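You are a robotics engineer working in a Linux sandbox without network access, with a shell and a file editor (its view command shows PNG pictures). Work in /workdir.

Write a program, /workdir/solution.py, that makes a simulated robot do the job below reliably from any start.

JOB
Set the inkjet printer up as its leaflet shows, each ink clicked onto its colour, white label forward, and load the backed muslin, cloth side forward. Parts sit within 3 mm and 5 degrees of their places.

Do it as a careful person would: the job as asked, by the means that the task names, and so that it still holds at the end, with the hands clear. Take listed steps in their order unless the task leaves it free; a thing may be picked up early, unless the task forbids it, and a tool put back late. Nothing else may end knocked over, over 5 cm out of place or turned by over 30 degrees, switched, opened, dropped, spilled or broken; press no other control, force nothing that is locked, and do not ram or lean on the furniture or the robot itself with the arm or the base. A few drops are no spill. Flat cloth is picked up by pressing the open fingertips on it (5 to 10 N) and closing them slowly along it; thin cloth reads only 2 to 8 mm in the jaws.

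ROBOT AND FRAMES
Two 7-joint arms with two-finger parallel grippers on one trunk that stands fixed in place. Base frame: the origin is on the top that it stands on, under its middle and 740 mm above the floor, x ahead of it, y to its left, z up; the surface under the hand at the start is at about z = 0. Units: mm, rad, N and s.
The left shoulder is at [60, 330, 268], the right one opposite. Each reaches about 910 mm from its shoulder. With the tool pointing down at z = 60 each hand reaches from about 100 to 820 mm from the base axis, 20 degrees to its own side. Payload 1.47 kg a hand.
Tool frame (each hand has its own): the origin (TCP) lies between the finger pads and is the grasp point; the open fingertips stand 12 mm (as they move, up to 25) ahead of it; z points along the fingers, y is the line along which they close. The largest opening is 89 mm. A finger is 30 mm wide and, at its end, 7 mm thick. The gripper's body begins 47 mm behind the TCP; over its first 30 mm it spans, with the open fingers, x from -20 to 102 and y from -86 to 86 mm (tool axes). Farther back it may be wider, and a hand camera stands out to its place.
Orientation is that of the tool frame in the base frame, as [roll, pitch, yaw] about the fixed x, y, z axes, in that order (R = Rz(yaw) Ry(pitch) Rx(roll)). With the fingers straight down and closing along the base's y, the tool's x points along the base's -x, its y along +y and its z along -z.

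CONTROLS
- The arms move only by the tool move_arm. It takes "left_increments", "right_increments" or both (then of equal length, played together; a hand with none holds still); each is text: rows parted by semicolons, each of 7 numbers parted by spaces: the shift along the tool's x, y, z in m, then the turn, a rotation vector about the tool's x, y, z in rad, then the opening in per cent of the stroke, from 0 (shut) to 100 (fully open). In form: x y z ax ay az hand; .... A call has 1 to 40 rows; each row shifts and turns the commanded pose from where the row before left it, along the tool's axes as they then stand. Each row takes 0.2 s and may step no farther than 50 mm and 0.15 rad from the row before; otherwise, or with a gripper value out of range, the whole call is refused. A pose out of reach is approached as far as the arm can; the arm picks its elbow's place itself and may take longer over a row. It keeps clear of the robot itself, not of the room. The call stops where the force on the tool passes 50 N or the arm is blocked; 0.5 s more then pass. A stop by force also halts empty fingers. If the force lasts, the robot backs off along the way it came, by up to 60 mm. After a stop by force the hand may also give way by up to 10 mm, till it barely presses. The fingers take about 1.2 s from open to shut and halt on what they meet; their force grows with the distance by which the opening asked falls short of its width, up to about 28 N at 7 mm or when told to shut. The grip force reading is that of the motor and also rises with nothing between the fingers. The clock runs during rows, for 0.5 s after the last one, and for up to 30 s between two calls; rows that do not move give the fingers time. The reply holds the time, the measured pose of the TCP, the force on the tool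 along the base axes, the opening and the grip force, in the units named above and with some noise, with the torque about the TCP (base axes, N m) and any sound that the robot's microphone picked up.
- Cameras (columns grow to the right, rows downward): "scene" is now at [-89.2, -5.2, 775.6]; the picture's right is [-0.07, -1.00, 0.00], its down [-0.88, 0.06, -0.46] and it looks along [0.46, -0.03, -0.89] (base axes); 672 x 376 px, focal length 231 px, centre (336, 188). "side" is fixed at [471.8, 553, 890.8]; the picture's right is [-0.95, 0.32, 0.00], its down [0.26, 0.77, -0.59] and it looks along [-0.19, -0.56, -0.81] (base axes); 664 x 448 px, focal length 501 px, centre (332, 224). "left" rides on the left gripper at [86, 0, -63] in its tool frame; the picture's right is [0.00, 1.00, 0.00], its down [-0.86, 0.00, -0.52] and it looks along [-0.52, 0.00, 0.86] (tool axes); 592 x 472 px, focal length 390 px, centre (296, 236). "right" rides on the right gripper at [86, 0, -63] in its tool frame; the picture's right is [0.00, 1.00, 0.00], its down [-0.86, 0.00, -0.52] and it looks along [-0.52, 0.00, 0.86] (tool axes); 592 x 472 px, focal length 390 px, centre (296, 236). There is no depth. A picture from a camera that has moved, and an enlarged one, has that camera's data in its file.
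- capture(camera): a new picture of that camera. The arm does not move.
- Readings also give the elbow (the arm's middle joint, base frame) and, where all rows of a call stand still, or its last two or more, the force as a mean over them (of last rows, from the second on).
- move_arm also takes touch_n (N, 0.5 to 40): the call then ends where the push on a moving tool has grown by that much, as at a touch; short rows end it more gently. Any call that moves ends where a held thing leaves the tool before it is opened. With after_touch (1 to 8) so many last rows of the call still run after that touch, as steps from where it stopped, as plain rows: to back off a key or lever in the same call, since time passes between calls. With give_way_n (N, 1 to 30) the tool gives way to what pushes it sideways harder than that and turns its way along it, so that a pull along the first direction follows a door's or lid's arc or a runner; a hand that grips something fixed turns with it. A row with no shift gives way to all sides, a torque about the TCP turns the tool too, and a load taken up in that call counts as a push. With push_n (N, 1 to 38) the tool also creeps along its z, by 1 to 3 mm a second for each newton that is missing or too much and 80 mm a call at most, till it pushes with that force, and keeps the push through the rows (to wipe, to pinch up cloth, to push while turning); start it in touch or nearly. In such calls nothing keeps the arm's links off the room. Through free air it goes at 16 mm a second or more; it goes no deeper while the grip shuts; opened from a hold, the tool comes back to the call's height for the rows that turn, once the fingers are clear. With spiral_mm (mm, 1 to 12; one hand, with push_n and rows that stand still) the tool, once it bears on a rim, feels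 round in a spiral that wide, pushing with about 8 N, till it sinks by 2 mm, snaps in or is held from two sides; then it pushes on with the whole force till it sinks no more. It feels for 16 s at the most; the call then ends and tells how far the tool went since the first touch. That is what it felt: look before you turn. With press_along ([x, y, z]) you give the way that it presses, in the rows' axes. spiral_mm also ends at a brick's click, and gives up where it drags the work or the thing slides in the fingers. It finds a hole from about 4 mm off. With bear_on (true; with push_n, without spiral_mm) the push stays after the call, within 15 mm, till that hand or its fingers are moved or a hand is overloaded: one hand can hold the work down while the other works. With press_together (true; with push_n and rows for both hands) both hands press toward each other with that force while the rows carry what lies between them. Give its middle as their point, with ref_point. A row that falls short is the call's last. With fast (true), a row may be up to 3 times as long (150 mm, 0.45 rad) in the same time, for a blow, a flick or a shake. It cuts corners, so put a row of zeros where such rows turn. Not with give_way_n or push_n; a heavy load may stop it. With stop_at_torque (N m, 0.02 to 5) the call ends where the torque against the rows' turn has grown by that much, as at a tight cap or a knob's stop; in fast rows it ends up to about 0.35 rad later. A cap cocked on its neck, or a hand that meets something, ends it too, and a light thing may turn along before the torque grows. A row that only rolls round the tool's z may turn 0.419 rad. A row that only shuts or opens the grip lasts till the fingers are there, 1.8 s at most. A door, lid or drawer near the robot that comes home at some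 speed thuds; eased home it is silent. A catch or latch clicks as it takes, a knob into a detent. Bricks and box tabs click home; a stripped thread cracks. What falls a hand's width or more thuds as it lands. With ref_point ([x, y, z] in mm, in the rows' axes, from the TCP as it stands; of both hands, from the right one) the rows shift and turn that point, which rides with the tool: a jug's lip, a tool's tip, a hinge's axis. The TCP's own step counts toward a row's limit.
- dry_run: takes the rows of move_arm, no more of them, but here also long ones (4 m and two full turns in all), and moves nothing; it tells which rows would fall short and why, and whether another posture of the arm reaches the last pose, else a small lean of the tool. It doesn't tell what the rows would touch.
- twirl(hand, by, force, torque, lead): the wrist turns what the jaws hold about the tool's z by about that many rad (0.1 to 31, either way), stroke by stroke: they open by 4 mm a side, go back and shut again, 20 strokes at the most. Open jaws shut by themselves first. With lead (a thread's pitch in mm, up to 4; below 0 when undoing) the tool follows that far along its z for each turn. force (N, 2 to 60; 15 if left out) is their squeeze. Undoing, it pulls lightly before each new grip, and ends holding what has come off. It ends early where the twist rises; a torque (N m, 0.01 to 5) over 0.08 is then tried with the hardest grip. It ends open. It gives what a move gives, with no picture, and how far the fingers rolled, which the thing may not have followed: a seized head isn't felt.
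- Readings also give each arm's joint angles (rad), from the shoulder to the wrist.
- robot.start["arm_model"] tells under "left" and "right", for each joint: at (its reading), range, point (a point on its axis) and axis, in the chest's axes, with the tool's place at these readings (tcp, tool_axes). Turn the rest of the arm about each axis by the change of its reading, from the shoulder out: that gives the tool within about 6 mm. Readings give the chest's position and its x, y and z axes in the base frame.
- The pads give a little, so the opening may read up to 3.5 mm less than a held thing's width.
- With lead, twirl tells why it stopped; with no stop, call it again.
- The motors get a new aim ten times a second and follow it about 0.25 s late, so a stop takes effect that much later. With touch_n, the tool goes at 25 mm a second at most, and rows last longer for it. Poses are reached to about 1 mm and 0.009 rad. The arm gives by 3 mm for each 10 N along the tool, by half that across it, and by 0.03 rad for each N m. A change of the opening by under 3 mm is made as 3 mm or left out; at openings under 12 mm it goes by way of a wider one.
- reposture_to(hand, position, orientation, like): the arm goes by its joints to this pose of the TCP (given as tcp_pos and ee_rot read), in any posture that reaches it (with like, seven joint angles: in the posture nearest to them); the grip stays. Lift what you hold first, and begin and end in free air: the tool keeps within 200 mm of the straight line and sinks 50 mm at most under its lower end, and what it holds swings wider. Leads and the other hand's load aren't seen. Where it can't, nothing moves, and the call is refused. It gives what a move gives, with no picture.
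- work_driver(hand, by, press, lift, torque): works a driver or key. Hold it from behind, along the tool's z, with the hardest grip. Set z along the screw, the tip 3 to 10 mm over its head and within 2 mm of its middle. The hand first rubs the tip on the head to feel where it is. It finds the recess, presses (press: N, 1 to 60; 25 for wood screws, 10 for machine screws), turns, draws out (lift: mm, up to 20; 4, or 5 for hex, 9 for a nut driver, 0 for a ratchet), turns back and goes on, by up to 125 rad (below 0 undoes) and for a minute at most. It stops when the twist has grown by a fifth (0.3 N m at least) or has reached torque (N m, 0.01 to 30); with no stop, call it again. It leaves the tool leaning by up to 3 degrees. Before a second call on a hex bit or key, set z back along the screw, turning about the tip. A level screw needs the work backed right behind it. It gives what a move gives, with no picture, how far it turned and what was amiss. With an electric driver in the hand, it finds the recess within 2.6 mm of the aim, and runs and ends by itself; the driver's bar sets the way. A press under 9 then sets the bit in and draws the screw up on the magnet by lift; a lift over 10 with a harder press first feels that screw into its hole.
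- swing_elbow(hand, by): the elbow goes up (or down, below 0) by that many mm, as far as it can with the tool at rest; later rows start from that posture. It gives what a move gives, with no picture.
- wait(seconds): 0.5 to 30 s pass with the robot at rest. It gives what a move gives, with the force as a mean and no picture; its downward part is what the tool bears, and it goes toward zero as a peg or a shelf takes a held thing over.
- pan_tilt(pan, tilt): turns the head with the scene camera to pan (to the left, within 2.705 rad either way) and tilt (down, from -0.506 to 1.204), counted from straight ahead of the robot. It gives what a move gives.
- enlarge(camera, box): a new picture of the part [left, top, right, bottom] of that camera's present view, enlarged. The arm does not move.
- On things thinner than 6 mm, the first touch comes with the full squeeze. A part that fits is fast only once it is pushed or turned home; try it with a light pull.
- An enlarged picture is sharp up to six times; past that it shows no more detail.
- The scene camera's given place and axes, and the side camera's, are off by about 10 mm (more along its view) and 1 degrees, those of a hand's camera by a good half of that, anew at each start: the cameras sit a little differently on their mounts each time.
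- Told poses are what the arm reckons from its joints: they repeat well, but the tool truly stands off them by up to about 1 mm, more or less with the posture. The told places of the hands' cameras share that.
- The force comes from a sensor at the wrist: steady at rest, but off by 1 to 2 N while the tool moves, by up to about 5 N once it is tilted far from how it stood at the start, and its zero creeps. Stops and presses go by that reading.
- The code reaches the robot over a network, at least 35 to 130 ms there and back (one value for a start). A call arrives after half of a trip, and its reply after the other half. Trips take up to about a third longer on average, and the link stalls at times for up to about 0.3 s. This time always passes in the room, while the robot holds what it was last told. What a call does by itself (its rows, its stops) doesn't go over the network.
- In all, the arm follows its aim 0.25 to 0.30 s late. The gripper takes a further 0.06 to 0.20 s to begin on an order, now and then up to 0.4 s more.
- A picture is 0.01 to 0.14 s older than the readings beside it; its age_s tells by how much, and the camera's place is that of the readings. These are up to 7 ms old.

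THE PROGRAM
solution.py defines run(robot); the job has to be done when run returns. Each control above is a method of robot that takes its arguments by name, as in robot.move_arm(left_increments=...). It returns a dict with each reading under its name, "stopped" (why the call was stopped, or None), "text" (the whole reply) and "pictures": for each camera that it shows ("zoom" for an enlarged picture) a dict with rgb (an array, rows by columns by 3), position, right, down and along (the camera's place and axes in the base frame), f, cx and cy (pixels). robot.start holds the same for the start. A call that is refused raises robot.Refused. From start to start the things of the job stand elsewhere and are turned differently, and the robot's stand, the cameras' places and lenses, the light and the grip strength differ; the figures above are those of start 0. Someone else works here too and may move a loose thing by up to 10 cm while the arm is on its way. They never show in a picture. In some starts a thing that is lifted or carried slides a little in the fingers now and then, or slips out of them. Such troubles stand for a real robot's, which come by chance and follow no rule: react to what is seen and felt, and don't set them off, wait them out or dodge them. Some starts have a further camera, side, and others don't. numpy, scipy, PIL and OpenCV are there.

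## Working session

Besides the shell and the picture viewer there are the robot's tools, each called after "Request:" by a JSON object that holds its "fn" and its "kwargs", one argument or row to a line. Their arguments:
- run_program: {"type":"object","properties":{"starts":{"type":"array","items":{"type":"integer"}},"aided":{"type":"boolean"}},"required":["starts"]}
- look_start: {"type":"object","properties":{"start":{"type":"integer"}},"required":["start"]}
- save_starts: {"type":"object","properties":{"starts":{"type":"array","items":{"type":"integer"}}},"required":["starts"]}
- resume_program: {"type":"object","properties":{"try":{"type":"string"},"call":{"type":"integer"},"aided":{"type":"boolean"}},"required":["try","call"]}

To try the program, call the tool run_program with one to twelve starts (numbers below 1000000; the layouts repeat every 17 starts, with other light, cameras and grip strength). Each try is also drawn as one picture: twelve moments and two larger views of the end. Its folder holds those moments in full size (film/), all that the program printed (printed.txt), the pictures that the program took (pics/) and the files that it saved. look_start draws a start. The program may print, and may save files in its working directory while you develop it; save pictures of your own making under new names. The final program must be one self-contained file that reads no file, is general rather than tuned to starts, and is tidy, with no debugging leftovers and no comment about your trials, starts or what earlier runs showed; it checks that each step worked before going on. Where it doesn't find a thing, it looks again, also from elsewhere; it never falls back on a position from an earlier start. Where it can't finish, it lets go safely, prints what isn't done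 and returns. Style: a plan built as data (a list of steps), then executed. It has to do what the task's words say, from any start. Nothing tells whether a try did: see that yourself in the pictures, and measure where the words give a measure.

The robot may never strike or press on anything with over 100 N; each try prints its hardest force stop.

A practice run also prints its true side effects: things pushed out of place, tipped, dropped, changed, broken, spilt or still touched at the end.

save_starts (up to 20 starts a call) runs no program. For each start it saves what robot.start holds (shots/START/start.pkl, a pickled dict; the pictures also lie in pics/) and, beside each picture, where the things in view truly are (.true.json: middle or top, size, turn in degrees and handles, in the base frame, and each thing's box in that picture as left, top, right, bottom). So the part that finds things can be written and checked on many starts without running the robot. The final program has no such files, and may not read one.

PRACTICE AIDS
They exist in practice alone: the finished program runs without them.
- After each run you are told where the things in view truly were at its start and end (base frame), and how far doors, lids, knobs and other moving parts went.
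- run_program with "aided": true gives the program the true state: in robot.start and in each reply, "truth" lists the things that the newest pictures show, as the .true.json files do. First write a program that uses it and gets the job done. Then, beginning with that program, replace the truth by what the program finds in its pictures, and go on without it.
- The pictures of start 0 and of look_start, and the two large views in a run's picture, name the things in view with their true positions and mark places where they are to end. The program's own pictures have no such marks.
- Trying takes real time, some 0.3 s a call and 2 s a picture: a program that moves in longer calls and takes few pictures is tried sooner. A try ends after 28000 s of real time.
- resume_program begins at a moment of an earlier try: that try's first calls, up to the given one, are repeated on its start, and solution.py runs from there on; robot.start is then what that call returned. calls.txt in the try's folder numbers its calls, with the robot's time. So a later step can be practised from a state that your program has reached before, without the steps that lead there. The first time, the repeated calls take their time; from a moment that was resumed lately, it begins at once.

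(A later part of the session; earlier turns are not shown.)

View /workdir/runs/002_start2/pics/000_right.png

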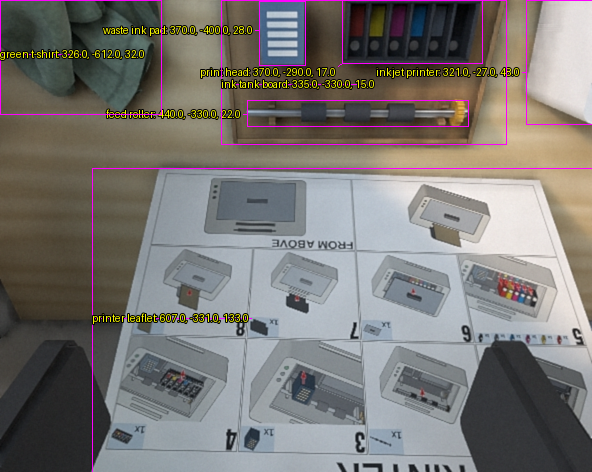

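```bash
cd /workdir; python3 -c "
import pickle,numpy as np
np.set_printoptions(suppress=True,precision=2)
for s in range(17):
    d=pickle.load(open(f'shots/{s}/start.pkl','rb'))
    print(s,d['left_tcp_pos'],d['right_tcp_pos'],d['left_ee_rot'],d['right_ee_rot'],d.get('head pan, tilt'),d['chest position'])
    print('   ',d['left_joint angles'],d['right_joint angles'])
    print('   ',d['arm_model']['left']['point'][0],d['arm_model']['right']['point'][0])
    for c,p in d['pictures'].items(): print('     ',c,p['position'],p['along'],p['f'],p['rgb'].shape,p['cx'],p['cy'])
"
```

```text
0 [391.1, -21.3, 360.3] [122.9, -726.0, 328.9] [3.142, -0.002, -3.14] [-3.142, 0.0, 3.142] [-0.073, 1.087] [0.2, 0.1, 268.0]
    [0.644, 0.023, 0.173, 1.635, -0.003, 1.485, -2.321] [-1.408, -0.265, -0.003, 2.028, -0.002, 1.379, 1.73]
    [60.0, 330.0, 0.0] [60.0, -330.0, 0.0]
      scene [-89.2  -5.2 775.6] [ 0.46 -0.03 -0.89] 231.3 (376, 672, 3) 336.0 188.0
      right [  36.9 -724.6  391.4] [ 0.52 -0.   -0.86] 389.6 (472, 592, 3) 296.0 236.0
      left [306.  -20.8 422.8] [ 0.52  0.   -0.86] 389.6 (472, 592, 3) 296.0 236.0
      side [471.8 553.  890.8] [-0.19 -0.56 -0.81] 501.3 (448, 664, 3) 332.0 224.0
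1 [334.6, 204.0, 376.5] [443.4, -132.1, 285.4] [-3.138, 0.0, -3.14] [-3.141, 0.0, 3.142] None [-0.2, 0.2, 268.1]
    [1.108, -0.667, -0.436, 2.128, -0.262, 1.63, -2.398] [0.922, -0.173, -0.412, 2.044, -0.072, 1.257, -2.604]
    [60.0, 330.0, 0.0] [60.0, -330.0, 0.0]
      scene [  21.5    5.7 1117.2] [ 0.27  0.09 -0.96] 498.3 (376, 672, 3) 336.0 188.0
      right [ 357.2 -132.7  348.2] [ 0.52  0.   -0.86] 389.6 (472, 592, 3) 296.0 236.0
      left [247.7 203.6 439.1] [ 0.52 -0.   -0.86] 389.6 (472, 592, 3) 296.0 236.0
      side [245.4 872.  825.5] [ 0.05 -0.66 -0.75] 454.0 (448, 664, 3) 332.0 224.0
2 [462.7, 11.1, 361.6] [422.8, -391.0, 357.2] [-3.141, -0.002, -3.138] [3.141, 0.0, -3.14] None [-0.1, 0.0, 267.8]
    [0.494, 0.138, 0.195, 1.494, -0.026, 1.513, -2.45] [-1.138, -0.539, 0.716, 2.021, 0.344, 1.546, 2.634]
    [60.0, 330.0, 0.0] [60.0, -330.0, 0.0]
      scene [ 328.6    3.7 1137.9] [-0.   -0.12 -0.99] 316.4 (376, 672, 3) 336.0 188.0
      right [ 335.8 -391.   419.9] [ 0.52 -0.   -0.86] 389.6 (472, 592, 3) 296.0 236.0
      left [376.4  11.5 424.2] [ 0.52  0.   -0.86] 389.6 (472, 592, 3) 296.0 236.0
      side [ -13.4 -717.1  791.8] [ 0.4   0.55 -0.74] 504.3 (448, 664, 3) 332.0 224.0
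3 [379.6, 265.5, 312.8] [389.2, -38.2, 302.4] [3.142, 0.002, -3.14] [-3.142, 0.0, -3.14] [0.257, 1.108] [0.0, -0.0, 268.1]
    [1.117, -0.716, -0.654, 2.262, -0.414, 1.487, -2.513] [0.658, -0.133, 0.061, 1.972, 0.009, 1.302, -2.424]
    [60.0, 330.0, 0.0] [60.0, -330.0, 0.0]
      scene [-93.   17.6 774.2] [ 0.43  0.11 -0.89] 306.5 (376, 672, 3) 336.0 188.0
      right [302.6 -37.8 364.9] [ 0.52 -0.   -0.86] 389.6 (472, 592, 3) 296.0 236.0
      left [293.3 266.4 375.2] [ 0.52 -0.   -0.85] 389.6 (472, 592, 3) 296.0 236.0
      side [ 323.6 1146.1 1007.7] [-0.03 -0.71 -0.7 ] 615.4 (448, 664, 3) 332.0 224.0
4 [463.0, 6.5, 307.1] [349.6, -303.3, 351.0] [-3.14, 0.002, 3.142] [3.142, 0.0, -3.14] None [-0.1, 0.0, 267.9]
    [0.487, 0.129, 0.206, 1.662, -0.028, 1.351, -2.445] [1.051, -0.836, -0.583, 2.22, -0.422, 1.662, -2.546]
    [60.0, 330.0, 0.0] [60.0, -330.0, 0.0]
      scene [ 144.3  -98.5 1136.6] [ 0.08  0.04 -1.  ] 485.9 (376, 672, 3) 336.0 188.0
      right [ 262.6 -303.4  413.6] [ 0.52  0.   -0.86] 389.6 (472, 592, 3) 296.0 236.0
      left [375.8   7.5 369.5] [ 0.52 -0.   -0.85] 389.6 (472, 592, 3) 296.0 236.0
      side [-298.3  521.7 1198.8] [ 0.45 -0.39 -0.81] 615.4 (448, 664, 3) 332.0 224.0
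5 [383.5, 79.2, 365.9] [385.7, -255.4, 291.6] [-3.14, 0.0, -3.14] [-3.141, 0.0, -3.142] None [0.1, -0.1, 267.9]
    [0.695, -0.227, -0.03, 1.885, -0.007, 1.482, -2.475] [1.276, -0.766, -0.766, 2.292, -0.503, 1.47, -2.416]
    [60.0, 330.0, 0.0] [60.0, -330.0, 0.0]
      scene [  -7.6   91.7 1080.9] [ 0.31 -0.05 -0.95] 516.5 (376, 672, 3) 336.0 188.0
      right [ 298.9 -256.3  354.2] [ 0.52  0.   -0.86] 389.6 (472, 592, 3) 296.0 236.0
      left [296.2  79.1 428.6] [ 0.52  0.   -0.85] 389.6 (472, 592, 3) 296.0 236.0
      side [233.6 776.  797. ] [ 0.03 -0.67 -0.74] 450.2 (448, 664, 3) 332.0 224.0
6 [462.2, -22.8, 334.0] [68.4, -730.4, 374.2] [-3.142, 0.0, 3.138] [-3.142, 0.0, 3.141] [-0.393, 1.114] [-0.1, -0.0, 268.0]
    [0.546, 0.204, 0.201, 1.491, -0.04, 1.452, -2.396] [-1.536, -0.251, -0.012, 1.885, -0.003, 1.508, 1.593]
    [60.0, 330.0, 0.0] [60.0, -330.0, 0.0]
      scene [-96.3 -26.4 773.8] [ 0.41 -0.17 -0.9 ] 258.6 (376, 672, 3) 336.0 188.0
      right [ -17.8 -729.6  436.8] [ 0.52  0.   -0.86] 389.6 (472, 592, 3) 296.0 236.0
      left [376.7 -21.7 396.8] [ 0.52 -0.   -0.86] 389.6 (472, 592, 3) 296.0 236.0
      side [ 436.3 -797.2  972.7] [-0.25  0.49 -0.83] 429.5 (448, 664, 3) 332.0 224.0
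7 [392.8, 244.8, 282.1] [504.5, -39.0, 338.9] [-3.14, 0.0, 3.141] [-3.142, 0.0, -3.142] None [0.0, -0.0, 268.0]
    [0.913, -0.548, -0.536, 2.314, -0.278, 1.319, -2.627] [0.141, 0.211, 0.508, 1.491, -0.103, 1.466, -2.491]
    [60.0, 330.0, 0.0] [60.0, -330.0, 0.0]
      scene [ -77.4   73.3 1073.3] [ 0.35  0.05 -0.93] 516.5 (376, 672, 3) 336.0 188.0
      right [417.6 -38.3 401.5] [ 0.52  0.   -0.86] 389.6 (472, 592, 3) 296.0 236.0
      left [306.7 246.3 344.5] [ 0.52  0.   -0.86] 389.6 (472, 592, 3) 296.0 236.0
      side [ 288.8 1209.5  913.9] [-0.01 -0.76 -0.65] 615.4 (448, 664, 3) 332.0 224.0
8 [411.2, 211.5, 303.2] [371.1, -125.8, 312.2] [-3.142, 0.0, 3.142] [3.141, -0.002, 3.14] None [0.2, -0.0, 268.2]
    [0.66, -0.384, -0.279, 2.19, -0.106, 1.325, -2.716] [0.867, -0.375, -0.239, 2.159, -0.087, 1.349, -2.477]
    [60.0, 330.0, 0.0] [60.0, -330.0, 0.0]
      scene [ -53.2    4.7 1111.1] [ 0.23  0.03 -0.97] 516.5 (376, 672, 3) 336.0 188.0
      right [ 284.  -125.4  373.8] [ 0.52 -0.   -0.86] 389.6 (472, 592, 3) 296.0 236.0
      left [326.3 210.9 365.2] [ 0.52 -0.   -0.86] 389.6 (472, 592, 3) 296.0 236.0
      side [ 370.2 1056.5 1073.1] [-0.13 -0.67 -0.73] 615.4 (448, 664, 3) 332.0 224.0
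9 [395.3, 240.6, 321.6] [377.5, -104.7, 328.0] [3.141, 0.0, 3.141] [-3.141, 0.0, -3.14] None [-0.1, 0.1, 267.9]
    [1.33, -0.702, -0.761, 2.176, -0.463, 1.522, -2.416] [0.939, -0.318, -0.271, 2.065, -0.086, 1.386, -2.445]
    [60.0, 330.0, 0.0] [60.0, -330.0, 0.0]
      scene [ -90.5   34.9 1068. ] [ 0.36  0.05 -0.93] 516.5 (376, 672, 3) 336.0 188.0
      right [ 292.  -103.8  389.6] [ 0.52  0.   -0.86] 389.6 (472, 592, 3) 296.0 236.0
      left [309.9 241.2 384.2] [ 0.52  0.   -0.86] 389.6 (472, 592, 3) 296.0 236.0
      side [-378.1  939.1 1531.8] [ 0.37 -0.45 -0.81] 615.4 (448, 664, 3) 332.0 224.0
10 [385.5, 70.5, 357.7] [322.3, -222.1, 383.2] [3.142, 0.0, -3.14] [3.141, 0.0, -3.14] None [-0.1, -0.1, 268.0]
    [0.696, -0.206, -0.021, 1.888, -0.003, 1.459, -2.464] [1.133, -0.74, -0.443, 2.138, -0.295, 1.688, -2.382]
    [60.0, 330.0, 0.0] [60.0, -330.0, 0.0]
      scene [ -79.1   85.5 1102.8] [ 0.36 -0.1  -0.93] 516.5 (376, 672, 3) 336.0 188.0
      right [ 236.5 -223.   445.7] [ 0.52  0.   -0.86] 389.6 (472, 592, 3) 296.0 236.0
      left [299.   69.7 420.4] [ 0.52  0.   -0.86] 389.6 (472, 592, 3) 296.0 236.0
      side [-504.3  718.5 1000.4] [ 0.57 -0.5  -0.65] 615.4 (448, 664, 3) 332.0 224.0
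11 [463.2, 8.4, 355.0] [319.3, -226.9, 366.7] [3.14, 0.002, -3.14] [-3.141, 0.0, 3.142] None [-0.1, 0.0, 268.1]
    [0.436, 0.143, 0.264, 1.51, -0.038, 1.494, -2.44] [1.07, -0.759, -0.421, 2.206, -0.286, 1.648, -2.407]
    [60.0, 330.0, 0.0] [60.0, -330.0, 0.0]
      scene [ -72.7 -248.3 1059.7] [ 0.38  0.17 -0.91] 511.0 (376, 672, 3) 336.0 188.0
      right [ 232.4 -227.2  429.4] [ 0.52 -0.   -0.86] 389.6 (472, 592, 3) 296.0 236.0
      left [376.3   8.8 417.7] [ 0.52  0.   -0.85] 389.6 (472, 592, 3) 296.0 236.0
      side [-141.7  426.8  934.4] [ 0.37 -0.41 -0.83] 464.0 (448, 664, 3) 332.0 224.0
12 [537.7, 5.9, 276.6] [366.1, -331.4, 331.4] [3.142, 0.0, -3.14] [-3.141, 0.0, 3.141] [-0.045, 1.112] [-0.3, -0.1, 267.8]
    [0.269, 0.377, 0.415, 1.445, -0.154, 1.353, -2.449] [1.326, -1.038, -0.752, 2.215, -0.644, 1.77, -2.407]
    [60.0, 330.0, 0.0] [60.0, -330.0, 0.0]
      scene [-91.2  -3.2 773.8] [ 0.44 -0.02 -0.9 ] 312.0 (376, 672, 3) 336.0 188.0
      right [ 279.2 -332.2  393.9] [ 0.52  0.   -0.86] 389.6 (472, 592, 3) 296.0 236.0
      left [450.    5.8 339.3] [ 0.52  0.   -0.86] 389.6 (472, 592, 3) 296.0 236.0
      side [462.4 688.4 770.4] [-0.19 -0.67 -0.72] 549.6 (448, 664, 3) 332.0 224.0
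13 [461.7, -32.9, 252.2] [68.3, -730.8, 368.4] [-3.142, 0.0, -3.141] [-3.14, 0.0, 3.142] None [-0.0, -0.1, 268.0]
    [0.654, 0.227, 0.091, 1.689, -0.021, 1.225, -2.393] [-1.384, -0.258, -0.14, 1.904, -0.035, 1.491, 1.625]
    [60.0, 330.0, 0.0] [60.0, -330.0, 0.0]
      scene [  11.9 -508.4 1145.1] [ 0.26  0.31 -0.92] 383.3 (376, 672, 3) 336.0 188.0
      right [ -18.4 -729.8  431.1] [ 0.52 -0.   -0.86] 389.6 (472, 592, 3) 296.0 236.0
      left [375.7 -31.9 314.8] [ 0.52  0.   -0.86] 389.6 (472, 592, 3) 296.0 236.0
      side [ 313.1  -49.5 1568. ] [-0.   -0.05 -1.  ] 615.4 (448, 664, 3) 332.0 224.0
14 [490.7, 15.0, 330.1] [418.9, -484.4, 289.6] [-3.141, 0.0, -3.142] [-3.141, -0.002, -3.14] None [-0.0, -0.2, 268.1]
    [0.344, 0.204, 0.332, 1.508, -0.066, 1.44, -2.464] [-1.248, -0.408, 0.714, 2.157, 0.271, 1.312, 2.491]
    [60.0, 330.0, 0.0] [60.0, -330.0, 0.0]
      scene [ 346.1  189.8 1102. ] [-0.04 -0.22 -0.98] 354.7 (376, 672, 3) 336.0 188.0
      right [ 332.1 -483.8  352.4] [ 0.51  0.   -0.86] 389.6 (472, 592, 3) 296.0 236.0
      left [404.9  16.1 392.6] [ 0.52  0.   -0.86] 389.6 (472, 592, 3) 296.0 236.0
      side [-236.2  614.5 1168.8] [ 0.4  -0.48 -0.78] 607.0 (448, 664, 3) 332.0 224.0
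15 [462.8, -9.7, 340.2] [68.8, -730.4, 374.4] [3.141, 0.0, -3.14] [3.142, 0.0, -3.14] [-0.066, 1.131] [0.0, 0.2, 268.0]
    [0.524, 0.175, 0.199, 1.51, -0.035, 1.461, -2.416] [-1.421, -0.253, -0.108, 1.883, -0.028, 1.51, 1.616]
    [60.0, 330.0, 0.0] [60.0, -330.0, 0.0]
      scene [-92.8  -4.5 772.5] [ 0.42 -0.03 -0.91] 296.5 (376, 672, 3) 336.0 188.0
      right [ -18.2 -730.6  436.9] [ 0.52 -0.   -0.86] 389.6 (472, 592, 3) 296.0 236.0
      left [375.7  -8.9 402.7] [ 0.52  0.   -0.86] 389.6 (472, 592, 3) 296.0 236.0
      side [ 412.9 -460.2 1183.5] [-0.24  0.2  -0.95] 472.2 (448, 664, 3) 332.0 224.0
16 [388.9, 44.5, 325.1] [391.5, -381.0, 320.3] [3.141, 0.0, -3.141] [-3.141, 0.0, -3.14] None [0.0, -0.0, 267.9]
    [0.66, -0.148, 0.051, 1.923, 0.007, 1.367, -2.433] [-0.929, -0.614, 0.574, 2.225, 0.321, 1.457, 2.662]
    [60.0, 330.0, 0.0] [60.0, -330.0, 0.0]
      scene [ -76.1 -405.4 1383.2] [ 0.29  0.22 -0.93] 516.5 (376, 672, 3) 336.0 188.0
      right [ 304.5 -380.4  382.5] [ 0.52  0.   -0.86] 389.6 (472, 592, 3) 296.0 236.0
      left [302.5  45.7 387.9] [ 0.52  0.   -0.86] 389.6 (472, 592, 3) 296.0 236.0
      side [ 507.7 -607.6  926. ] [-0.23  0.48 -0.84] 391.8 (448, 664, 3) 332.0 224.0
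```

```bash
mkdir -p /workdir/dev; cd /workdir; cat > dev/x0.py <<'EOF'
import numpy as np, pickle, cv2, math, time
from scipy.spatial.transform import Rotation as Rot
np.set_printoptions(suppress=True,precision=2,linewidth=200)
def rz(a): return Rot.from_euler('z',a).as_matrix()
def ry(a): return Rot.from_euler('y',a).as_matrix()
def rx(a): return Rot.from_euler('x',a).as_matrix()
DOWN=np.diag([-1.,1.,-1.])
CAM=np.array([86,0,-63.])
class X:
    def __init__(s,robot):
        s.r=robot; s.last=robot.start; s.grip={'left':100,'right':100}; s.log=[]
    def pose(s,h):
        return np.array(s.last[h+'_tcp_pos']),Rot.from_euler('xyz',s.last[h+'_ee_rot']).as_matrix()
    def move(s,h,p,R=None,grip=None,step=45,**kw):
        p0,R0=s.pose(h)
        if R is None: R=R0
        if grip is not None: s.grip[h]=grip
        p=np.array(p,float)
        rv=Rot.from_matrix(R0.T@R).as_rotvec()
        n=int(max(1,np.ceil(np.linalg.norm(p-p0)/step),np.ceil(np.linalg.norm(rv)/0.14)))
        rows=[];Rc=R0
        for i in range(n):
            d=Rc.T@(p-p0)/n/1000
            rows.append(' '.join('%.6f'%v for v in [*d,*(rv/n),s.grip[h]]))
            Rc=Rc@Rot.from_rotvec(rv/n).as_matrix()
        s.last=s.r.move_arm(**{h+'_increments':';'.join(rows)},**kw)
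        p1,R1=s.pose(h)
        print('move',h,p,'err',p1-p,Rot.from_matrix(R1@R.T).as_rotvec()*1000,s.last['stopped'],list(s.last.get('pictures',{})),s.last[h+'_joint angles'],s.last[h+'_contact_force'],s.last[h+'_finger_gap'],s.last['time_s'])
        return s.last
    def campose(s,h,target,dist,yaw,tilt):
        # camera looks at target from dist; tilt: view leans from vertical toward heading yaw
        R=rz(yaw)@ry(-(tilt-math.radians(31.1)))@DOWN
        along=R@np.array([-0.5165,0,0.8563])
        c=np.array(target)-along*dist
        return c-R@CAM,R
    def snap(s,h,name,box=None):
        o=s.r.capture(camera=h) if box is None else s.r.enlarge(camera=h,box=box)
        pic=list(o['pictures'].values())[0]
        s.log.append((name,pic,o.get('truth')))
        cv2.imwrite(name+'.png',pic['rgb'][...,::-1])
        pickle.dump(s.log,open('log.pkl','wb'))
        return o
EOF
cat dev/x0.py > solution.py; cat >> solution.py <<'EOF'
def run(robot):
    x=X(robot)
    import os; print(os.getcwd(), os.listdir('.'), os.path.exists('/workdir/dev'))
    print(robot.start.get('truth'))
    o=x.snap('right','a0'); print(o['text'], o.keys())
    for k,b in enumerate([[100,160,350,360],[330,160,580,360],[100,300,350,470],[330,300,580,470]]):
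        o=x.snap('right','leaf%d'%k,b)
    print(o['text'],{k:v for k,v in o['pictures']['zoom'].items() if k!='rgb'},o['pictures']['zoom']['rgb'].shape)
    o=x.move('left',[300,300,330]); print(o['text'])
    p,R=x.campose('right',[320,-330,10],380,0,0); x.move('right',p,R); x.snap('right','tray')
    x.snap('right','tray_z',[148,118,444,354])
    p,R=x.campose('right',[321,-27,50],380,0,0); x.move('right',p,R); x.snap('right','printer')
    x.snap('right','printer_z',[148,118,444,354])
    p,R=x.campose('right',[560,-331,170],260,0,1.0); x.move('right',p,R); x.snap('right','leafA')
    for i in range(3):
        for j in range(2):
            x.snap('right','leafB%d%d'%(i,j),[i*180,j*190,i*180+232,j*190+190])
EOF
```

```text
(no output)
```

Request:
{"fn": "run_program", "kwargs": {
  "starts": [2],
  "aided": true
}}

```text
start 2: the program ran to its end; ended at 11 s after 20 calls; force stops 0; side effects: none; picture: runs/003_start2/film.png
truly, at the start (base frame, mm): inkjet printer middle [321.0, -27.0, 48.0], turned -85.0 degrees; feed roller middle [440.0, -330.0, 22.0], turned -90.0 degrees; waste ink pad middle [370.0, -400.0, 28.0], turned -90.0 degrees; print head middle [370.0, -290.0, 17.0], turned -90.0 degrees; printer cover middle [282.0, 272.0, 16.0], turned -91.0 degrees; sheet support middle [445.0, 269.0, 59.0], turned -91.0 degrees; backed muslin sheet middle [397.0, 270.0, 80.0], turned -91.0 degrees; black ink cartridge middle [303.0, -260.0, 26.0], turned -90.0 degrees; grey ink cartridge middle [151.0, -414.0, 7.0], turned 4.0 degrees; blue ink cartridge middle [303.0, -330.0, 26.0], turned -90.0 degrees; pink ink cartridge middle [293.0, -474.0, 20.0], turned 95.0 degrees; yellow ink cartridge middle [257.0, -371.0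, 13.0], turned -21.0 degrees; red ink cartridge middle [232.0, -258.0, 13.0], turned 82.0 degrees; printer leaflet middle [607.0, -331.0, 133.0], turned -92.0 degrees; ink tank board middle [335.0, -330.0, 15.0], turned -90.0 degrees; green t-shirt middle [326.0, -612.0, 32.0], its own corners (two of the hem, then the upper outer ends) [[331.0, -691.0, 1.0], [322.0, -619.0, 1.0], [424.0, -562.0, 1.0], [249.0, -667.0, 1.0]], the middle of its top edge [348.0, -528.0, 5.0], 20% lying open
truly, at the end (base frame, mm): inkjet printer middle [321.0, -27.0, 48.0], turned -85.0 degrees; feed roller middle [440.0, -330.0, 22.0], turned -90.0 degrees; waste ink pad middle [370.0, -400.0, 28.0], turned -90.0 degrees; print head middle [370.0, -290.0, 17.0], turned -90.0 degrees; printer cover middle [282.0, 272.0, 16.0], turned -91.0 degrees; sheet support middle [445.0, 269.0, 59.0], turned -91.0 degrees; backed muslin sheet middle [397.0, 270.0, 80.0], turned -91.0 degrees; black ink cartridge middle [303.0, -260.0, 26.0], turned -90.0 degrees; grey ink cartridge middle [151.0, -414.0, 7.0], turned 4.0 degrees; blue ink cartridge middle [303.0, -330.0, 26.0], turned -90.0 degrees; pink ink cartridge middle [293.0, -474.0, 20.0], turned 95.0 degrees; yellow ink cartridge middle [257.0, -371.0, 13.0], turned -21.0 degrees; red ink cartridge middle [232.0, -258.0, 13.0], turned 82.0 degrees; printer leaflet middle [607.0, -331.0, 133.0], turned -92.0 degrees; ink tank board middle [335.0, -330.0, 15.0], turned -90.0 degrees; printer cover board middle [340.0, 271.0, 17.0], turned -91.0 degrees
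': 'red ink cartridge', 'centre': [232.0, -258.0, 13.0], 'size': [14.0, 42.0, 40.0], 'yaw': 82.0, 'tilt': 90, 'foot_top_z': [6.0, 21.0]}, {'name': 'printer leaflet', 'centre': [607.0, -331.0, 133.0], 'size': [420.0, 193.0, 265.0], 'yaw': -92.0, 'tilt': 0, 'foot_top_z': [0.0, 265.0]}, {'name': 'ink tank board', 'centre': [335.0, -330.0, 15.0], 'size': [250.0, 280.0, 30.0], 'yaw': -90.0, 'tilt': 0, 'foot_top_z': [0.0, 30.0]}, {'name': 'green t-shirt', 'centre': [326.0, -612.0, 32.0], 'corners': [[227.0, -683.0, 4.0], [275.0, -713.0, 4.0], [444.0, -564.0, 8.0], [370.0, -513.0, 2.0]], 'top_z': 111.0, 'own_corners': [[331.0, -691.0, 1.0], [322.0, -619.0, 1.0], [424.0, -562.0, 1.0], [249.0, -667.0, 1.0]], 'lies_open': 0.2, 'neck': [348.0, -528.0, 5.0]}]
taken dict_keys(['stopped', 'text', 'taken', 'truth', 'pictures'])
2.37 times; it has an f, cx and cy of its own {'position': array([ 335.6, -391.2,  419.9]), 'right': array([-0.,  1., -0.]), 'down': array([0.86, 0.  , 0.52]), 'along': array([ 0.52, -0.  , -0.86]), 'f': 922.5, 'cx': -80.5, 'cy': -86.8, 'age_s': 0.048} (472, 592, 3)
move left [300. 300. 330.] err [ 1.  -0.3  0.1] [0. 0. 0.] None [] [0.389, -0.829, -0.164, 2.405, -0.12, 1.56, -2.859] [0.1, 0.2, -0.2] 88.8 3.6
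time_s: 3.6
left_tcp_pos: [301.0, 299.7, 330.1]
left_ee_rot: [-3.141, -0.002, -3.138]
left_contact_force: [0.1, 0.2, -0.2]
left_torque: [-0.04, 0.01, 0.01]
left_finger_gap: 88.8
left_grip_force: 0.0
left_joint angles: [0.389, -0.829, -0.164, 2.405, -0.12, 1.56, -2.859]
left_elbow: [-104.1, 407.0, 504.1]
right_tcp_pos: [422.7, -391.1, 357.2]
right_ee_rot: [3.141, 0.0, -3.14]
right_contact_force: [-0.1, 0.1, 0.1]
right_torque: [-0.02, -0.02, -0.01]
right_finger_gap: 88.8
right_grip_force: 0.0
right_joint angles: [-1.138, -0.539, 0.716, 2.021, 0.344, 1.545, 2.634]
right_elbow: [43.0, -210.0, 539.8]
left joints allow a turn about the tool's z of: [1.92, -6.283]
chest position: [-0.1, 0.0, 267.8]
chest axes: [[1.0, 0.0, 0.0], [0.0, 1.0, 0.0], [0.0, 0.0, 1.0]]
move right [ 361.11 -330.    291.64] err [-0.51  0.5   0.96] [-4.79  0.21  1.3 ] None [] [-1.19, -0.309, 1.056, 1.988, 0.152, 1.848, 2.915] [0.4, -0.3, 0.3] 88.8 5.1
move right [362.11 -27.   331.64] err [ 0.99 -0.6   0.46] [ 3.08 -1.8  -2.26] None [] [-1.628, -1.124, 1.183, 1.386, 1.119, 2.539, 3.061] [0.3, 0.2, -0.2] 88.8 8.2
move right [ 446.2  -331.    291.92] err [-0.2  -0.7   0.48] [ 0.53  2.2  -1.33] None [] [-1.518, -1.461, 0.829, 2.475, 1.272, 1.648, 2.208] [0.1, -0.3, 0.1] 88.8 10.6
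```

```bash
cd /workdir/runs/003_start2; ls -R . | head -70; head -c 600 printed.txt; cat calls.txt
```

```text
.:
a0.png
calls.txt
film
film.png
leaf0.png
leaf1.png
leaf2.png
leaf3.png
leafA.png
leafB00.png
leafB01.png
leafB10.png
leafB11.png
leafB20.png
leafB21.png
log.pkl
pics
printed.txt
printer.png
printer_z.png
solution.py
tray.png
tray_z.png

./film:
00_0s.png
01_0s.png
02_5s.png
03_5s.png
04_5s.png
05_5s.png
06_11s.png
07_11s.png
08_11s.png
09_11s.png
10_11s.png
11_11s.png

./pics:
000_left.json
000_left.png
000_right.json
000_right.png
000_scene.json
000_scene.png
000_side.json
000_side.png
001_right.json
001_right.png
002_zoom.json
002_zoom.png
003_zoom.json
003_zoom.png
004_zoom.json
004_zoom.png
005_zoom.json
005_zoom.png
009_right.json
009_right.png
010_zoom.json
010_zoom.png
012_right.json
012_right.png
013_zoom.json
013_zoom.png
016_right.json
016_right.png
017_zoom.json
017_zoom.png
/workdir/runs/003_start2 ['.link', 'solution.py', 'printed.txt', 'pics'] True
[{'name': 'inkjet printer', 'centre': [321.0, -27.0, 48.0], 'size': [290.0, 195.0, 95.0], 'yaw': -85.0, 'tilt': 0, 'foot_top_z': [0.0, 95.0]}, {'name': 'feed roller', 'centre': [440.0, -330.0, 22.0], 'size': [212.0, 23.0, 23.0], 'yaw': -90.0, 'tilt': 9, 'foot_top_z': [9.0, 35.0]}, {'name': 'waste ink pad', 'centre': [370.0, -400.0, 28.0], 'size': [36.0, 46.0, 44.0], 'yaw': -90.0, 'tilt': 0, 'foot_top_z': [6.0, 50.0]}, {'name': 'print head', 'centre': [370.0, -290.0, 17.0], 'size': [111.0, 49.0, 22.0], 'yaw': -90.0, '1 0.1 s capture
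2 0.2 s enlarge
3 0.3 s enlarge
4 0.4 s enlarge
5 0.5 s enlarge
6 3.6 s move_arm
7 5.1 s move_arm
8 5.2 s capture
9 5.3 s enlarge
10 8.2 s move_arm
11 8.2 s capture
12 8.3 s enlarge
13 10.6 s move_arm
14 10.7 s capture
15 10.8 s enlarge
16 10.9 s enlarge
17 11.1 s enlarge
18 11.2 s enlarge
19 11.3 s enlarge
20 11.4 s enlarge
```

```bash
cd /workdir; cat > dev/mos.py <<'EOF'
import sys
from PIL import Image
def mos(files,cols,out,scale=1.0,rot=0):
    ims=[Image.open(f).convert('RGB') for f in files]
    ims=[im.rotate(rot,expand=True).resize((int(im.width*scale),int(im.height*scale)),Image.LANCZOS) for im in ims]
    w=max(i.width for i in ims);h=max(i.height for i in ims)
    m=Image.new('RGB',(w*cols,h*((len(ims)+cols-1)//cols)))
    for k,im in enumerate(ims): m.paste(im,((k%cols)*w,(k//cols)*h))
    m.save(out)
if __name__=='__main__':
    mos(sys.argv[4:],int(sys.argv[1]),'/workdir/view/m.png',float(sys.argv[2]),int(sys.argv[3]))
EOF
cd runs/003_start2; python3 ../../dev/mos.py 3 1 180 leafB21.png leafB11.png leafB01.png leafB20.png leafB10.png leafB00.png; cp ../../view/m.png ../../view/m1.png;  python3 ../../dev/mos.py 2 1.3 180 tray.png tray_z.png printer.png printer_z.png
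```

```text
(no output)
```

View /workdir/view/m1.png

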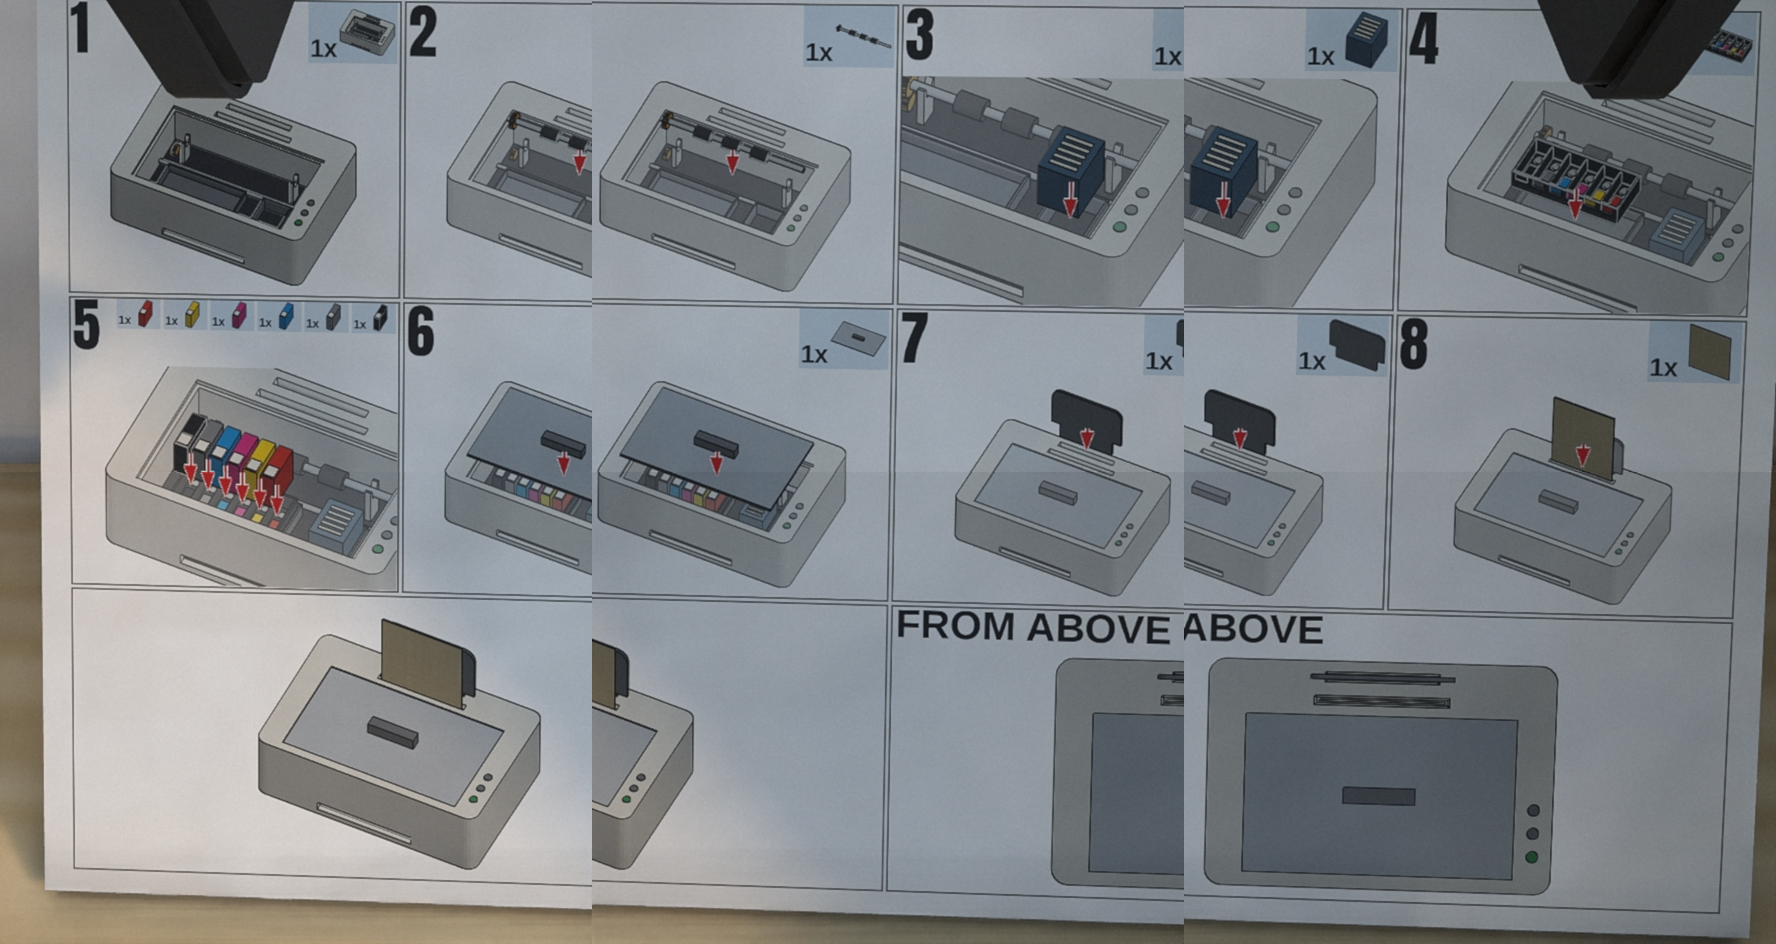

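View /workdir/view/m.png

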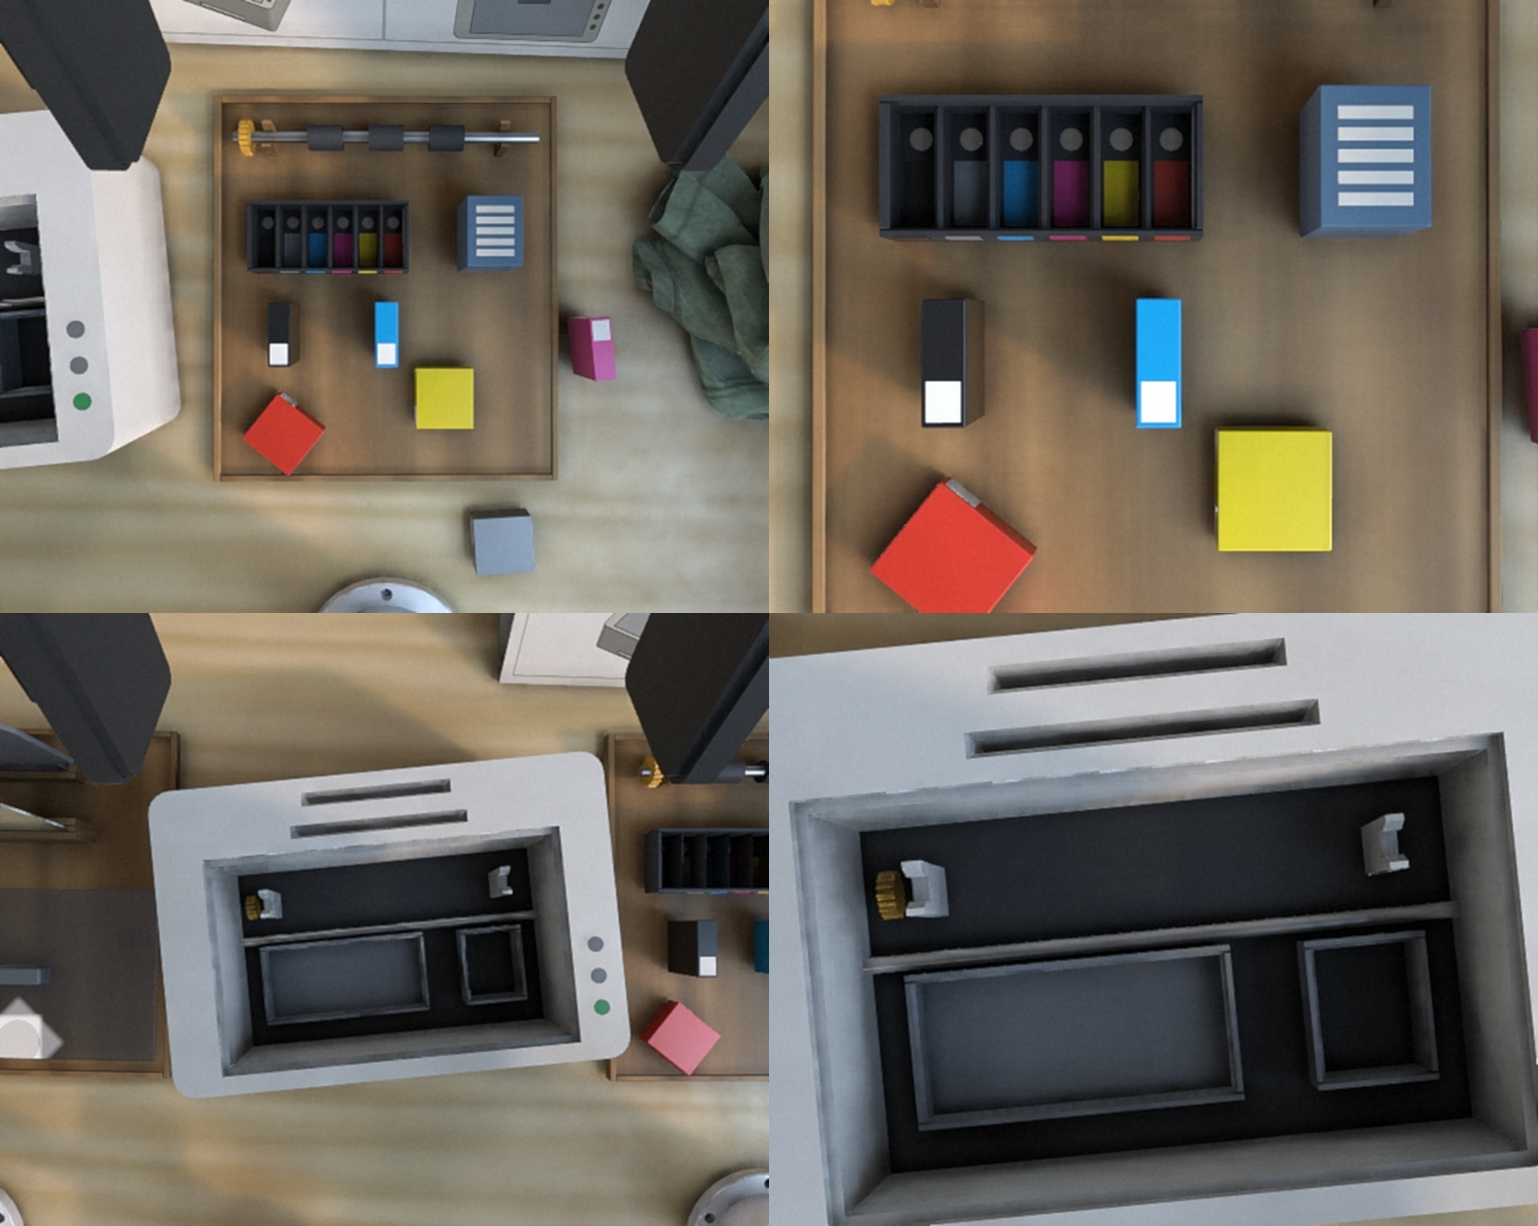

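```bash
cd /workdir; cat > dev/x1.py <<'EOF'
from x0 import *
def skew(v): return np.array([[0,-v[2],v[1]],[v[2],0,-v[0]],[-v[1],v[0],0]])
class Kin:
    def __init__(s,start,h):
        m=start['arm_model'][h]; c=np.array(start['chest position'])
        s.at=np.array(m['at']); s.lo,s.hi=np.array(m['range']).T
        s.pt=np.array(m['point'])+c; s.ax=np.array(m['axis']); s.ax/=np.linalg.norm(s.ax,axis=1)[:,None]
        s.tcp=np.array(m['tcp'])+c; s.R=Rot.from_matrix(np.array(m['tool_axes']).T).as_matrix()
        s.K=[skew(a) for a in s.ax]; s.K2=[k@k for k in s.K]
    def fk(s,q):
        R=np.eye(3);t=np.zeros(3);P=[];A=[]
        for i in range(7):
            P.append(R@s.pt[i]+t);A.append(R@s.ax[i])
            d=q[i]-s.at[i]; Ri=np.eye(3)+math.sin(d)*s.K[i]+(1-math.cos(d))*s.K2[i]
            t=t+R@(s.pt[i]-Ri@s.pt[i]); R=R@Ri
        return R@s.tcp+t,R@s.R,np.array(P),np.array(A)
    def ik(s,p,R,q0,pref=None,it=60):
        q=np.array(q0,float)
        for k in range(it):
            pp,RR,P,A=s.fk(q)
            e=np.r_[(p-pp)/300,Rot.from_matrix(R@RR.T).as_rotvec()]
            J=np.vstack([np.cross(A,pp-P).T/300,A.T])
            Ji=J.T@np.linalg.inv(J@J.T+1e-3*np.eye(6))
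            dq=Ji@e
            if pref is not None and k<it-10: dq+=(np.eye(7)-Ji@J)@(0.3*np.array([0,0,-q[2],0,-q[4]*.3,0,0]))
            m=np.abs(dq).max()
            if m>0.4: dq*=0.4/m
            q=np.clip(q+dq,s.lo+.03,s.hi-.03)
            if m<1e-4: break
        return q,np.linalg.norm(e)
    def best(s,p,R):
        sg=s.ax[0][2]; az=math.atan2(p[1]-s.pt[0][1],p[0]-s.pt[0][0]); out=[]
        for q7 in(-2.2,0,2.2):
          for da in (0,-.8,.8):
            q,e=s.ik(p,R,[sg*(az+da),-.2,0,1.9,0,1.4,q7],pref=1)
            if e<3e-3: out.append((abs(q[2])+.3*abs(q[4])+2*np.maximum(0,.3-np.minimum(q-s.lo,s.hi-q)).sum(),tuple(q)))
        return np.array(min(out)[1]) if out else None
class Y(X):
    def __init__(s,robot):
        super().__init__(robot); s.k={h:Kin(robot.start,h) for h in('left','right')}
    def go(s,h,p,R):
        q=s.k[h].best(np.array(p,float),R)
        if q is None: print('no ik',p); return False
        try:
            s.last=s.r.reposture_to(hand=h,position=[float(v) for v in p],orientation=[float(v) for v in Rot.from_matrix(R).as_euler('xyz')],like=[float(v) for v in q])
        except s.r.Refused as e:
            print('refused',p,q,e); return False
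        p1,R1=s.pose(h)
        print('go',h,np.array(p),'err',p1-p,Rot.from_matrix(R1@R.T).as_rotvec()*1000,s.last['stopped'],'dq',np.array(s.last[h+'_joint angles'])-q,q,s.last['time_s'])
        return True
    def snap(s,h,name,box=None):
        o=s.r.capture(camera=h) if box is None else s.r.enlarge(camera=h,box=[int(b) for b in box])
        pic=dict(list(o['pictures'].values())[0]); pic['hand']=h; pic['name']=name; pic['truth']=o.get('truth')
        pic['poses']={a:s.pose(a) for a in('left','right')}; pic['gaps']={a:s.last[a+'_finger_gap'] for a in('left','right')}
        cv2.imwrite(name+'.png',pic['rgb'][...,::-1]); pickle.dump(pic,open(name+'.pkl','wb'))
        return pic
EOF
cat > solution.py <<'EOF'
import sys; sys.path.insert(0,'/workdir/dev')
from x1 import *
def run(robot):
    x=Y(robot)
    x.go('left',[250,450,350],rz(math.pi)@DOWN)
    def views(h,name,t,d,lst,zoom):
        for k,(yaw,tilt) in enumerate(lst):
            p,R=x.campose(h,t,d,math.radians(yaw),math.radians(tilt))
            if x.go(h,p,R):
                x.snap(h,'%s%d'%(name,k))
                if zoom: x.snap(h,'%s%dz'%(name,k),[296-296/zoom,236-236/zoom,296+296/zoom,236+236/zoom])
    views('right','pr',[321,-27,60],330,[(180,0),(90,5),(-90,5),(180,35),(90,35),(-90,35),(0,35),(135,25),(-135,25)],1.8)
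    views('right','tr',[380,-330,20],290,[(180,0),(90,5),(90,35),(-90,35),(0,40),(180,25)],1.8)
    x.go('right',[250,-450,350],rz(math.pi)@DOWN)
    views('left','lt',[350,270,50],360,[(180,0),(90,5),(-90,40),(90,40),(0,45),(180,40),(-45,45)],1.6)
EOF
```

```text
(no output)
```

Request:
{"fn": "run_program", "kwargs": {
  "starts": [2],
  "aided": true
}}

```text
start 2: the program ran to its end; ended at 75 s after 65 calls; force stops 0; side effects: none; picture: runs/004_start2/film.png
truly, at the start (base frame, mm): inkjet printer middle [321.0, -27.0, 48.0], turned -85.0 degrees; feed roller middle [440.0, -330.0, 22.0], turned -90.0 degrees; waste ink pad middle [370.0, -400.0, 28.0], turned -90.0 degrees; print head middle [370.0, -290.0, 17.0], turned -90.0 degrees; printer cover middle [282.0, 272.0, 16.0], turned -91.0 degrees; sheet support middle [445.0, 269.0, 59.0], turned -91.0 degrees; backed muslin sheet middle [397.0, 270.0, 80.0], turned -91.0 degrees; black ink cartridge middle [303.0, -260.0, 26.0], turned -90.0 degrees; grey ink cartridge middle [151.0, -414.0, 7.0], turned 4.0 degrees; blue ink cartridge middle [303.0, -330.0, 26.0], turned -90.0 degrees; pink ink cartridge middle [293.0, -474.0, 20.0], turned 95.0 degrees; yellow ink cartridge middle [257.0, -371.0, 13.0], turned -21.0 degrees; red ink cartridge middle [232.0, -258.0, 13.0], turned 82.0 degrees; printer leaflet middle [607.0, -331.0, 133.0], turned -92.0 degrees; ink tank board middle [335.0, -330.0, 15.0], turned -90.0 degrees; green t-shirt middle [326.0, -612.0, 32.0], its own corners (two of the hem, then the upper outer ends) [[331.0, -691.0, 1.0], [322.0, -619.0, 1.0], [424.0, -562.0, 1.0], [249.0, -667.0, 1.0]], the middle of its top edge [348.0, -528.0,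 5.0], 20% lying open
truly, at the end (base frame, mm): inkjet printer middle [321.0, -27.0, 48.0], turned -85.0 degrees; feed roller middle [440.0, -330.0, 22.0], turned -90.0 degrees; waste ink pad middle [370.0, -400.0, 28.0], turned -90.0 degrees; print head middle [370.0, -290.0, 17.0], turned -90.0 degrees; printer cover middle [282.0, 272.0, 16.0], turned -91.0 degrees; sheet support middle [445.0, 269.0, 59.0], turned -91.0 degrees; backed muslin sheet middle [397.0, 270.0, 80.0], turned -91.0 degrees; black ink cartridge middle [303.0, -260.0, 26.0], turned -90.0 degrees; grey ink cartridge middle [151.0, -414.0, 7.0], turned 4.0 degrees; blue ink cartridge middle [303.0, -330.0, 26.0], turned -90.0 degrees; pink ink cartridge middle [293.0, -474.0, 20.0], turned 95.0 degrees; yellow ink cartridge middle [257.0, -371.0, 13.0], turned -21.0 degrees; red ink cartridge middle [232.0, -258.0, 13.0], turned 82.0 degrees; printer cover board middle [340.0, 271.0, 17.0], turned -91.0 degrees; green t-shirt middle [326.0, -612.0, 32.0], its own corners (two of the hem, then the upper outer ends) [[331.0, -691.0, 1.0], [322.0, -619.0, 1.0], [424.0, -562.0, 1.0], [249.0, -667.0, 1.0]], the middle of its top edge [348.0, -528.0, 5.0], 20% lying open; ink tank board middle [335.0, -330.0, 15.0], turned -90.0 degrees
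.15 -0.11  1.26  1.58] 32.1
go right [363.87  15.87 287.31] err [ 0.33  0.03 -0.51] [-0.04 -0.79 -0.46] None dq [ 0.02  0.   -0.02  0.   -0.   -0.    0.  ] [ 0.85 -0.14 -0.    2.05 -0.01  1.13  0.07] 35.0
go right [ 338.89 -330.    211.64] err [ 0.11  0.1  -0.34] [-0.35 -3.2   1.79] None dq [ 0.   -0.   -0.    0.01 -0.   -0.    0.  ] [-0.   -1.27 -0.    3.12  0.    0.74 -0.  ] 37.5
go right [ 380.   -305.75  214.49] err [ 0.    0.15 -0.19] [-3.47  0.54 -2.47] None dq [-0.04  0.    0.04 -0.    0.01 -0.   -0.01] [ 0.32 -0.39  0.04  2.49 -0.43  1.24  2.11] 41.0
go right [ 380.   -406.24  200.56] err [-0.2  -0.46 -0.06] [ 3.93 -0.41 -3.23] None dq [-0.    0.    0.   -0.    0.01  0.   -0.  ] [-0.27 -0.44 -0.01  2.54  0.07  1.06  1.26] 43.1
go right [ 380.   -253.76  200.56] err [ 0.1   0.16 -0.36] [ 0.07 -1.59  3.31] None dq [ 0.01 -0.   -0.01  0.   -0.   -0.   -0.  ] [ 0.27 -0.44  0.01  2.54 -0.07  1.06 -1.26] 47.0
no ik [ 288.31 -330.    193.23]
go right [ 423.73 -330.    211.06] err [-0.13  0.   -0.16] [-1.58  0.47 -4.17] None dq [-0.01 -0.    0.01  0.    0.   -0.    0.  ] [-0.   -0.42 -0.    2.53  0.    0.93 -0.  ] 49.6
go right [ 250 -450  350] err [-0.5  0.4  0.4] [ 1.59 -3.    1.  ] None dq [ 0.03 -0.   -0.02  0.   -0.01 -0.    0.01] [-0.56 -0.86 -0.    2.37 -0.    1.63 -0.56] 51.6
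go left [308.89 270.   311.64] err [0.11 0.2  0.26] [3.93 1.8  2.37] None dq [-0.01  0.    0.01 -0.    0.01  0.   -0.01] [ 0.34 -1.31  0.04  2.84 -0.17  1.11  0.4 ] 53.5
go left [350.   288.15 314.22] err [ 0.4  -0.35 -0.12] [-0.48 -3.22 -3.62] None dq [ 0.04 -0.   -0.02  0.   -0.01 -0.01  0.01] [-0.13 -0.63 -0.06  2.4   0.41  1.47 -1.81] 57.1
go left [350.   406.68 276.85] err [-0.2   0.02  0.05] [ 1.33  1.57 -0.04] None dq [-0.01  0.    0.01  0.    0.    0.   -0.  ] [-0.35 -0.57 -0.01  2.41  0.14  1.36  1.17] 61.6
go left [350.   133.32 276.85] err [ 0.2  -0.22  0.35] [ 1.66 -5.53 -3.07] None dq [-0.03 -0.    0.03  0.    0.01 -0.01 -0.01] [ 0.66 -0.35  0.01  2.24 -0.12  1.35 -0.87] 65.0
go left [194.07 270.   264.08] err [-0.07  0.1  -0.58] [ 1.55 -1.4   1.98] None dq [-0. -0.  0.  0. -0.  0.  0.] [ 0.67 -1.54  0.    2.86 -0.15  1.63 -2.49] 68.0
go left [486.68 270.   276.85] err [-0.08 -0.4  -0.05] [3.55 0.67 1.44] None dq [ 0. -0.  0.  0. -0. -0.  0.] [ 0.13 -0.03  0.    1.91  0.02  1.42  0.12] 72.0
go left [239.74 380.26 264.08] err [-0.04  0.44 -0.38] [-1.31 -3.5   0.19] None dq [-0.01 -0.    0.01  0.    0.01 -0.   -0.01] [-0.53 -1.19 -0.03  2.77  0.21  1.51  1.81] 75.0
```

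```bash
cd /workdir/runs/004_start2; python3 ../../dev/mos.py 3 1.1 0 pr{0,3,4,5,6,7}z.png; cp ../../view/m.png ../../view/m1.png;  python3 ../../dev/mos.py 3 1.1 0 tr{2,3,5}z.png lt{2,3,5}z.png
```

```text
(no output)
```

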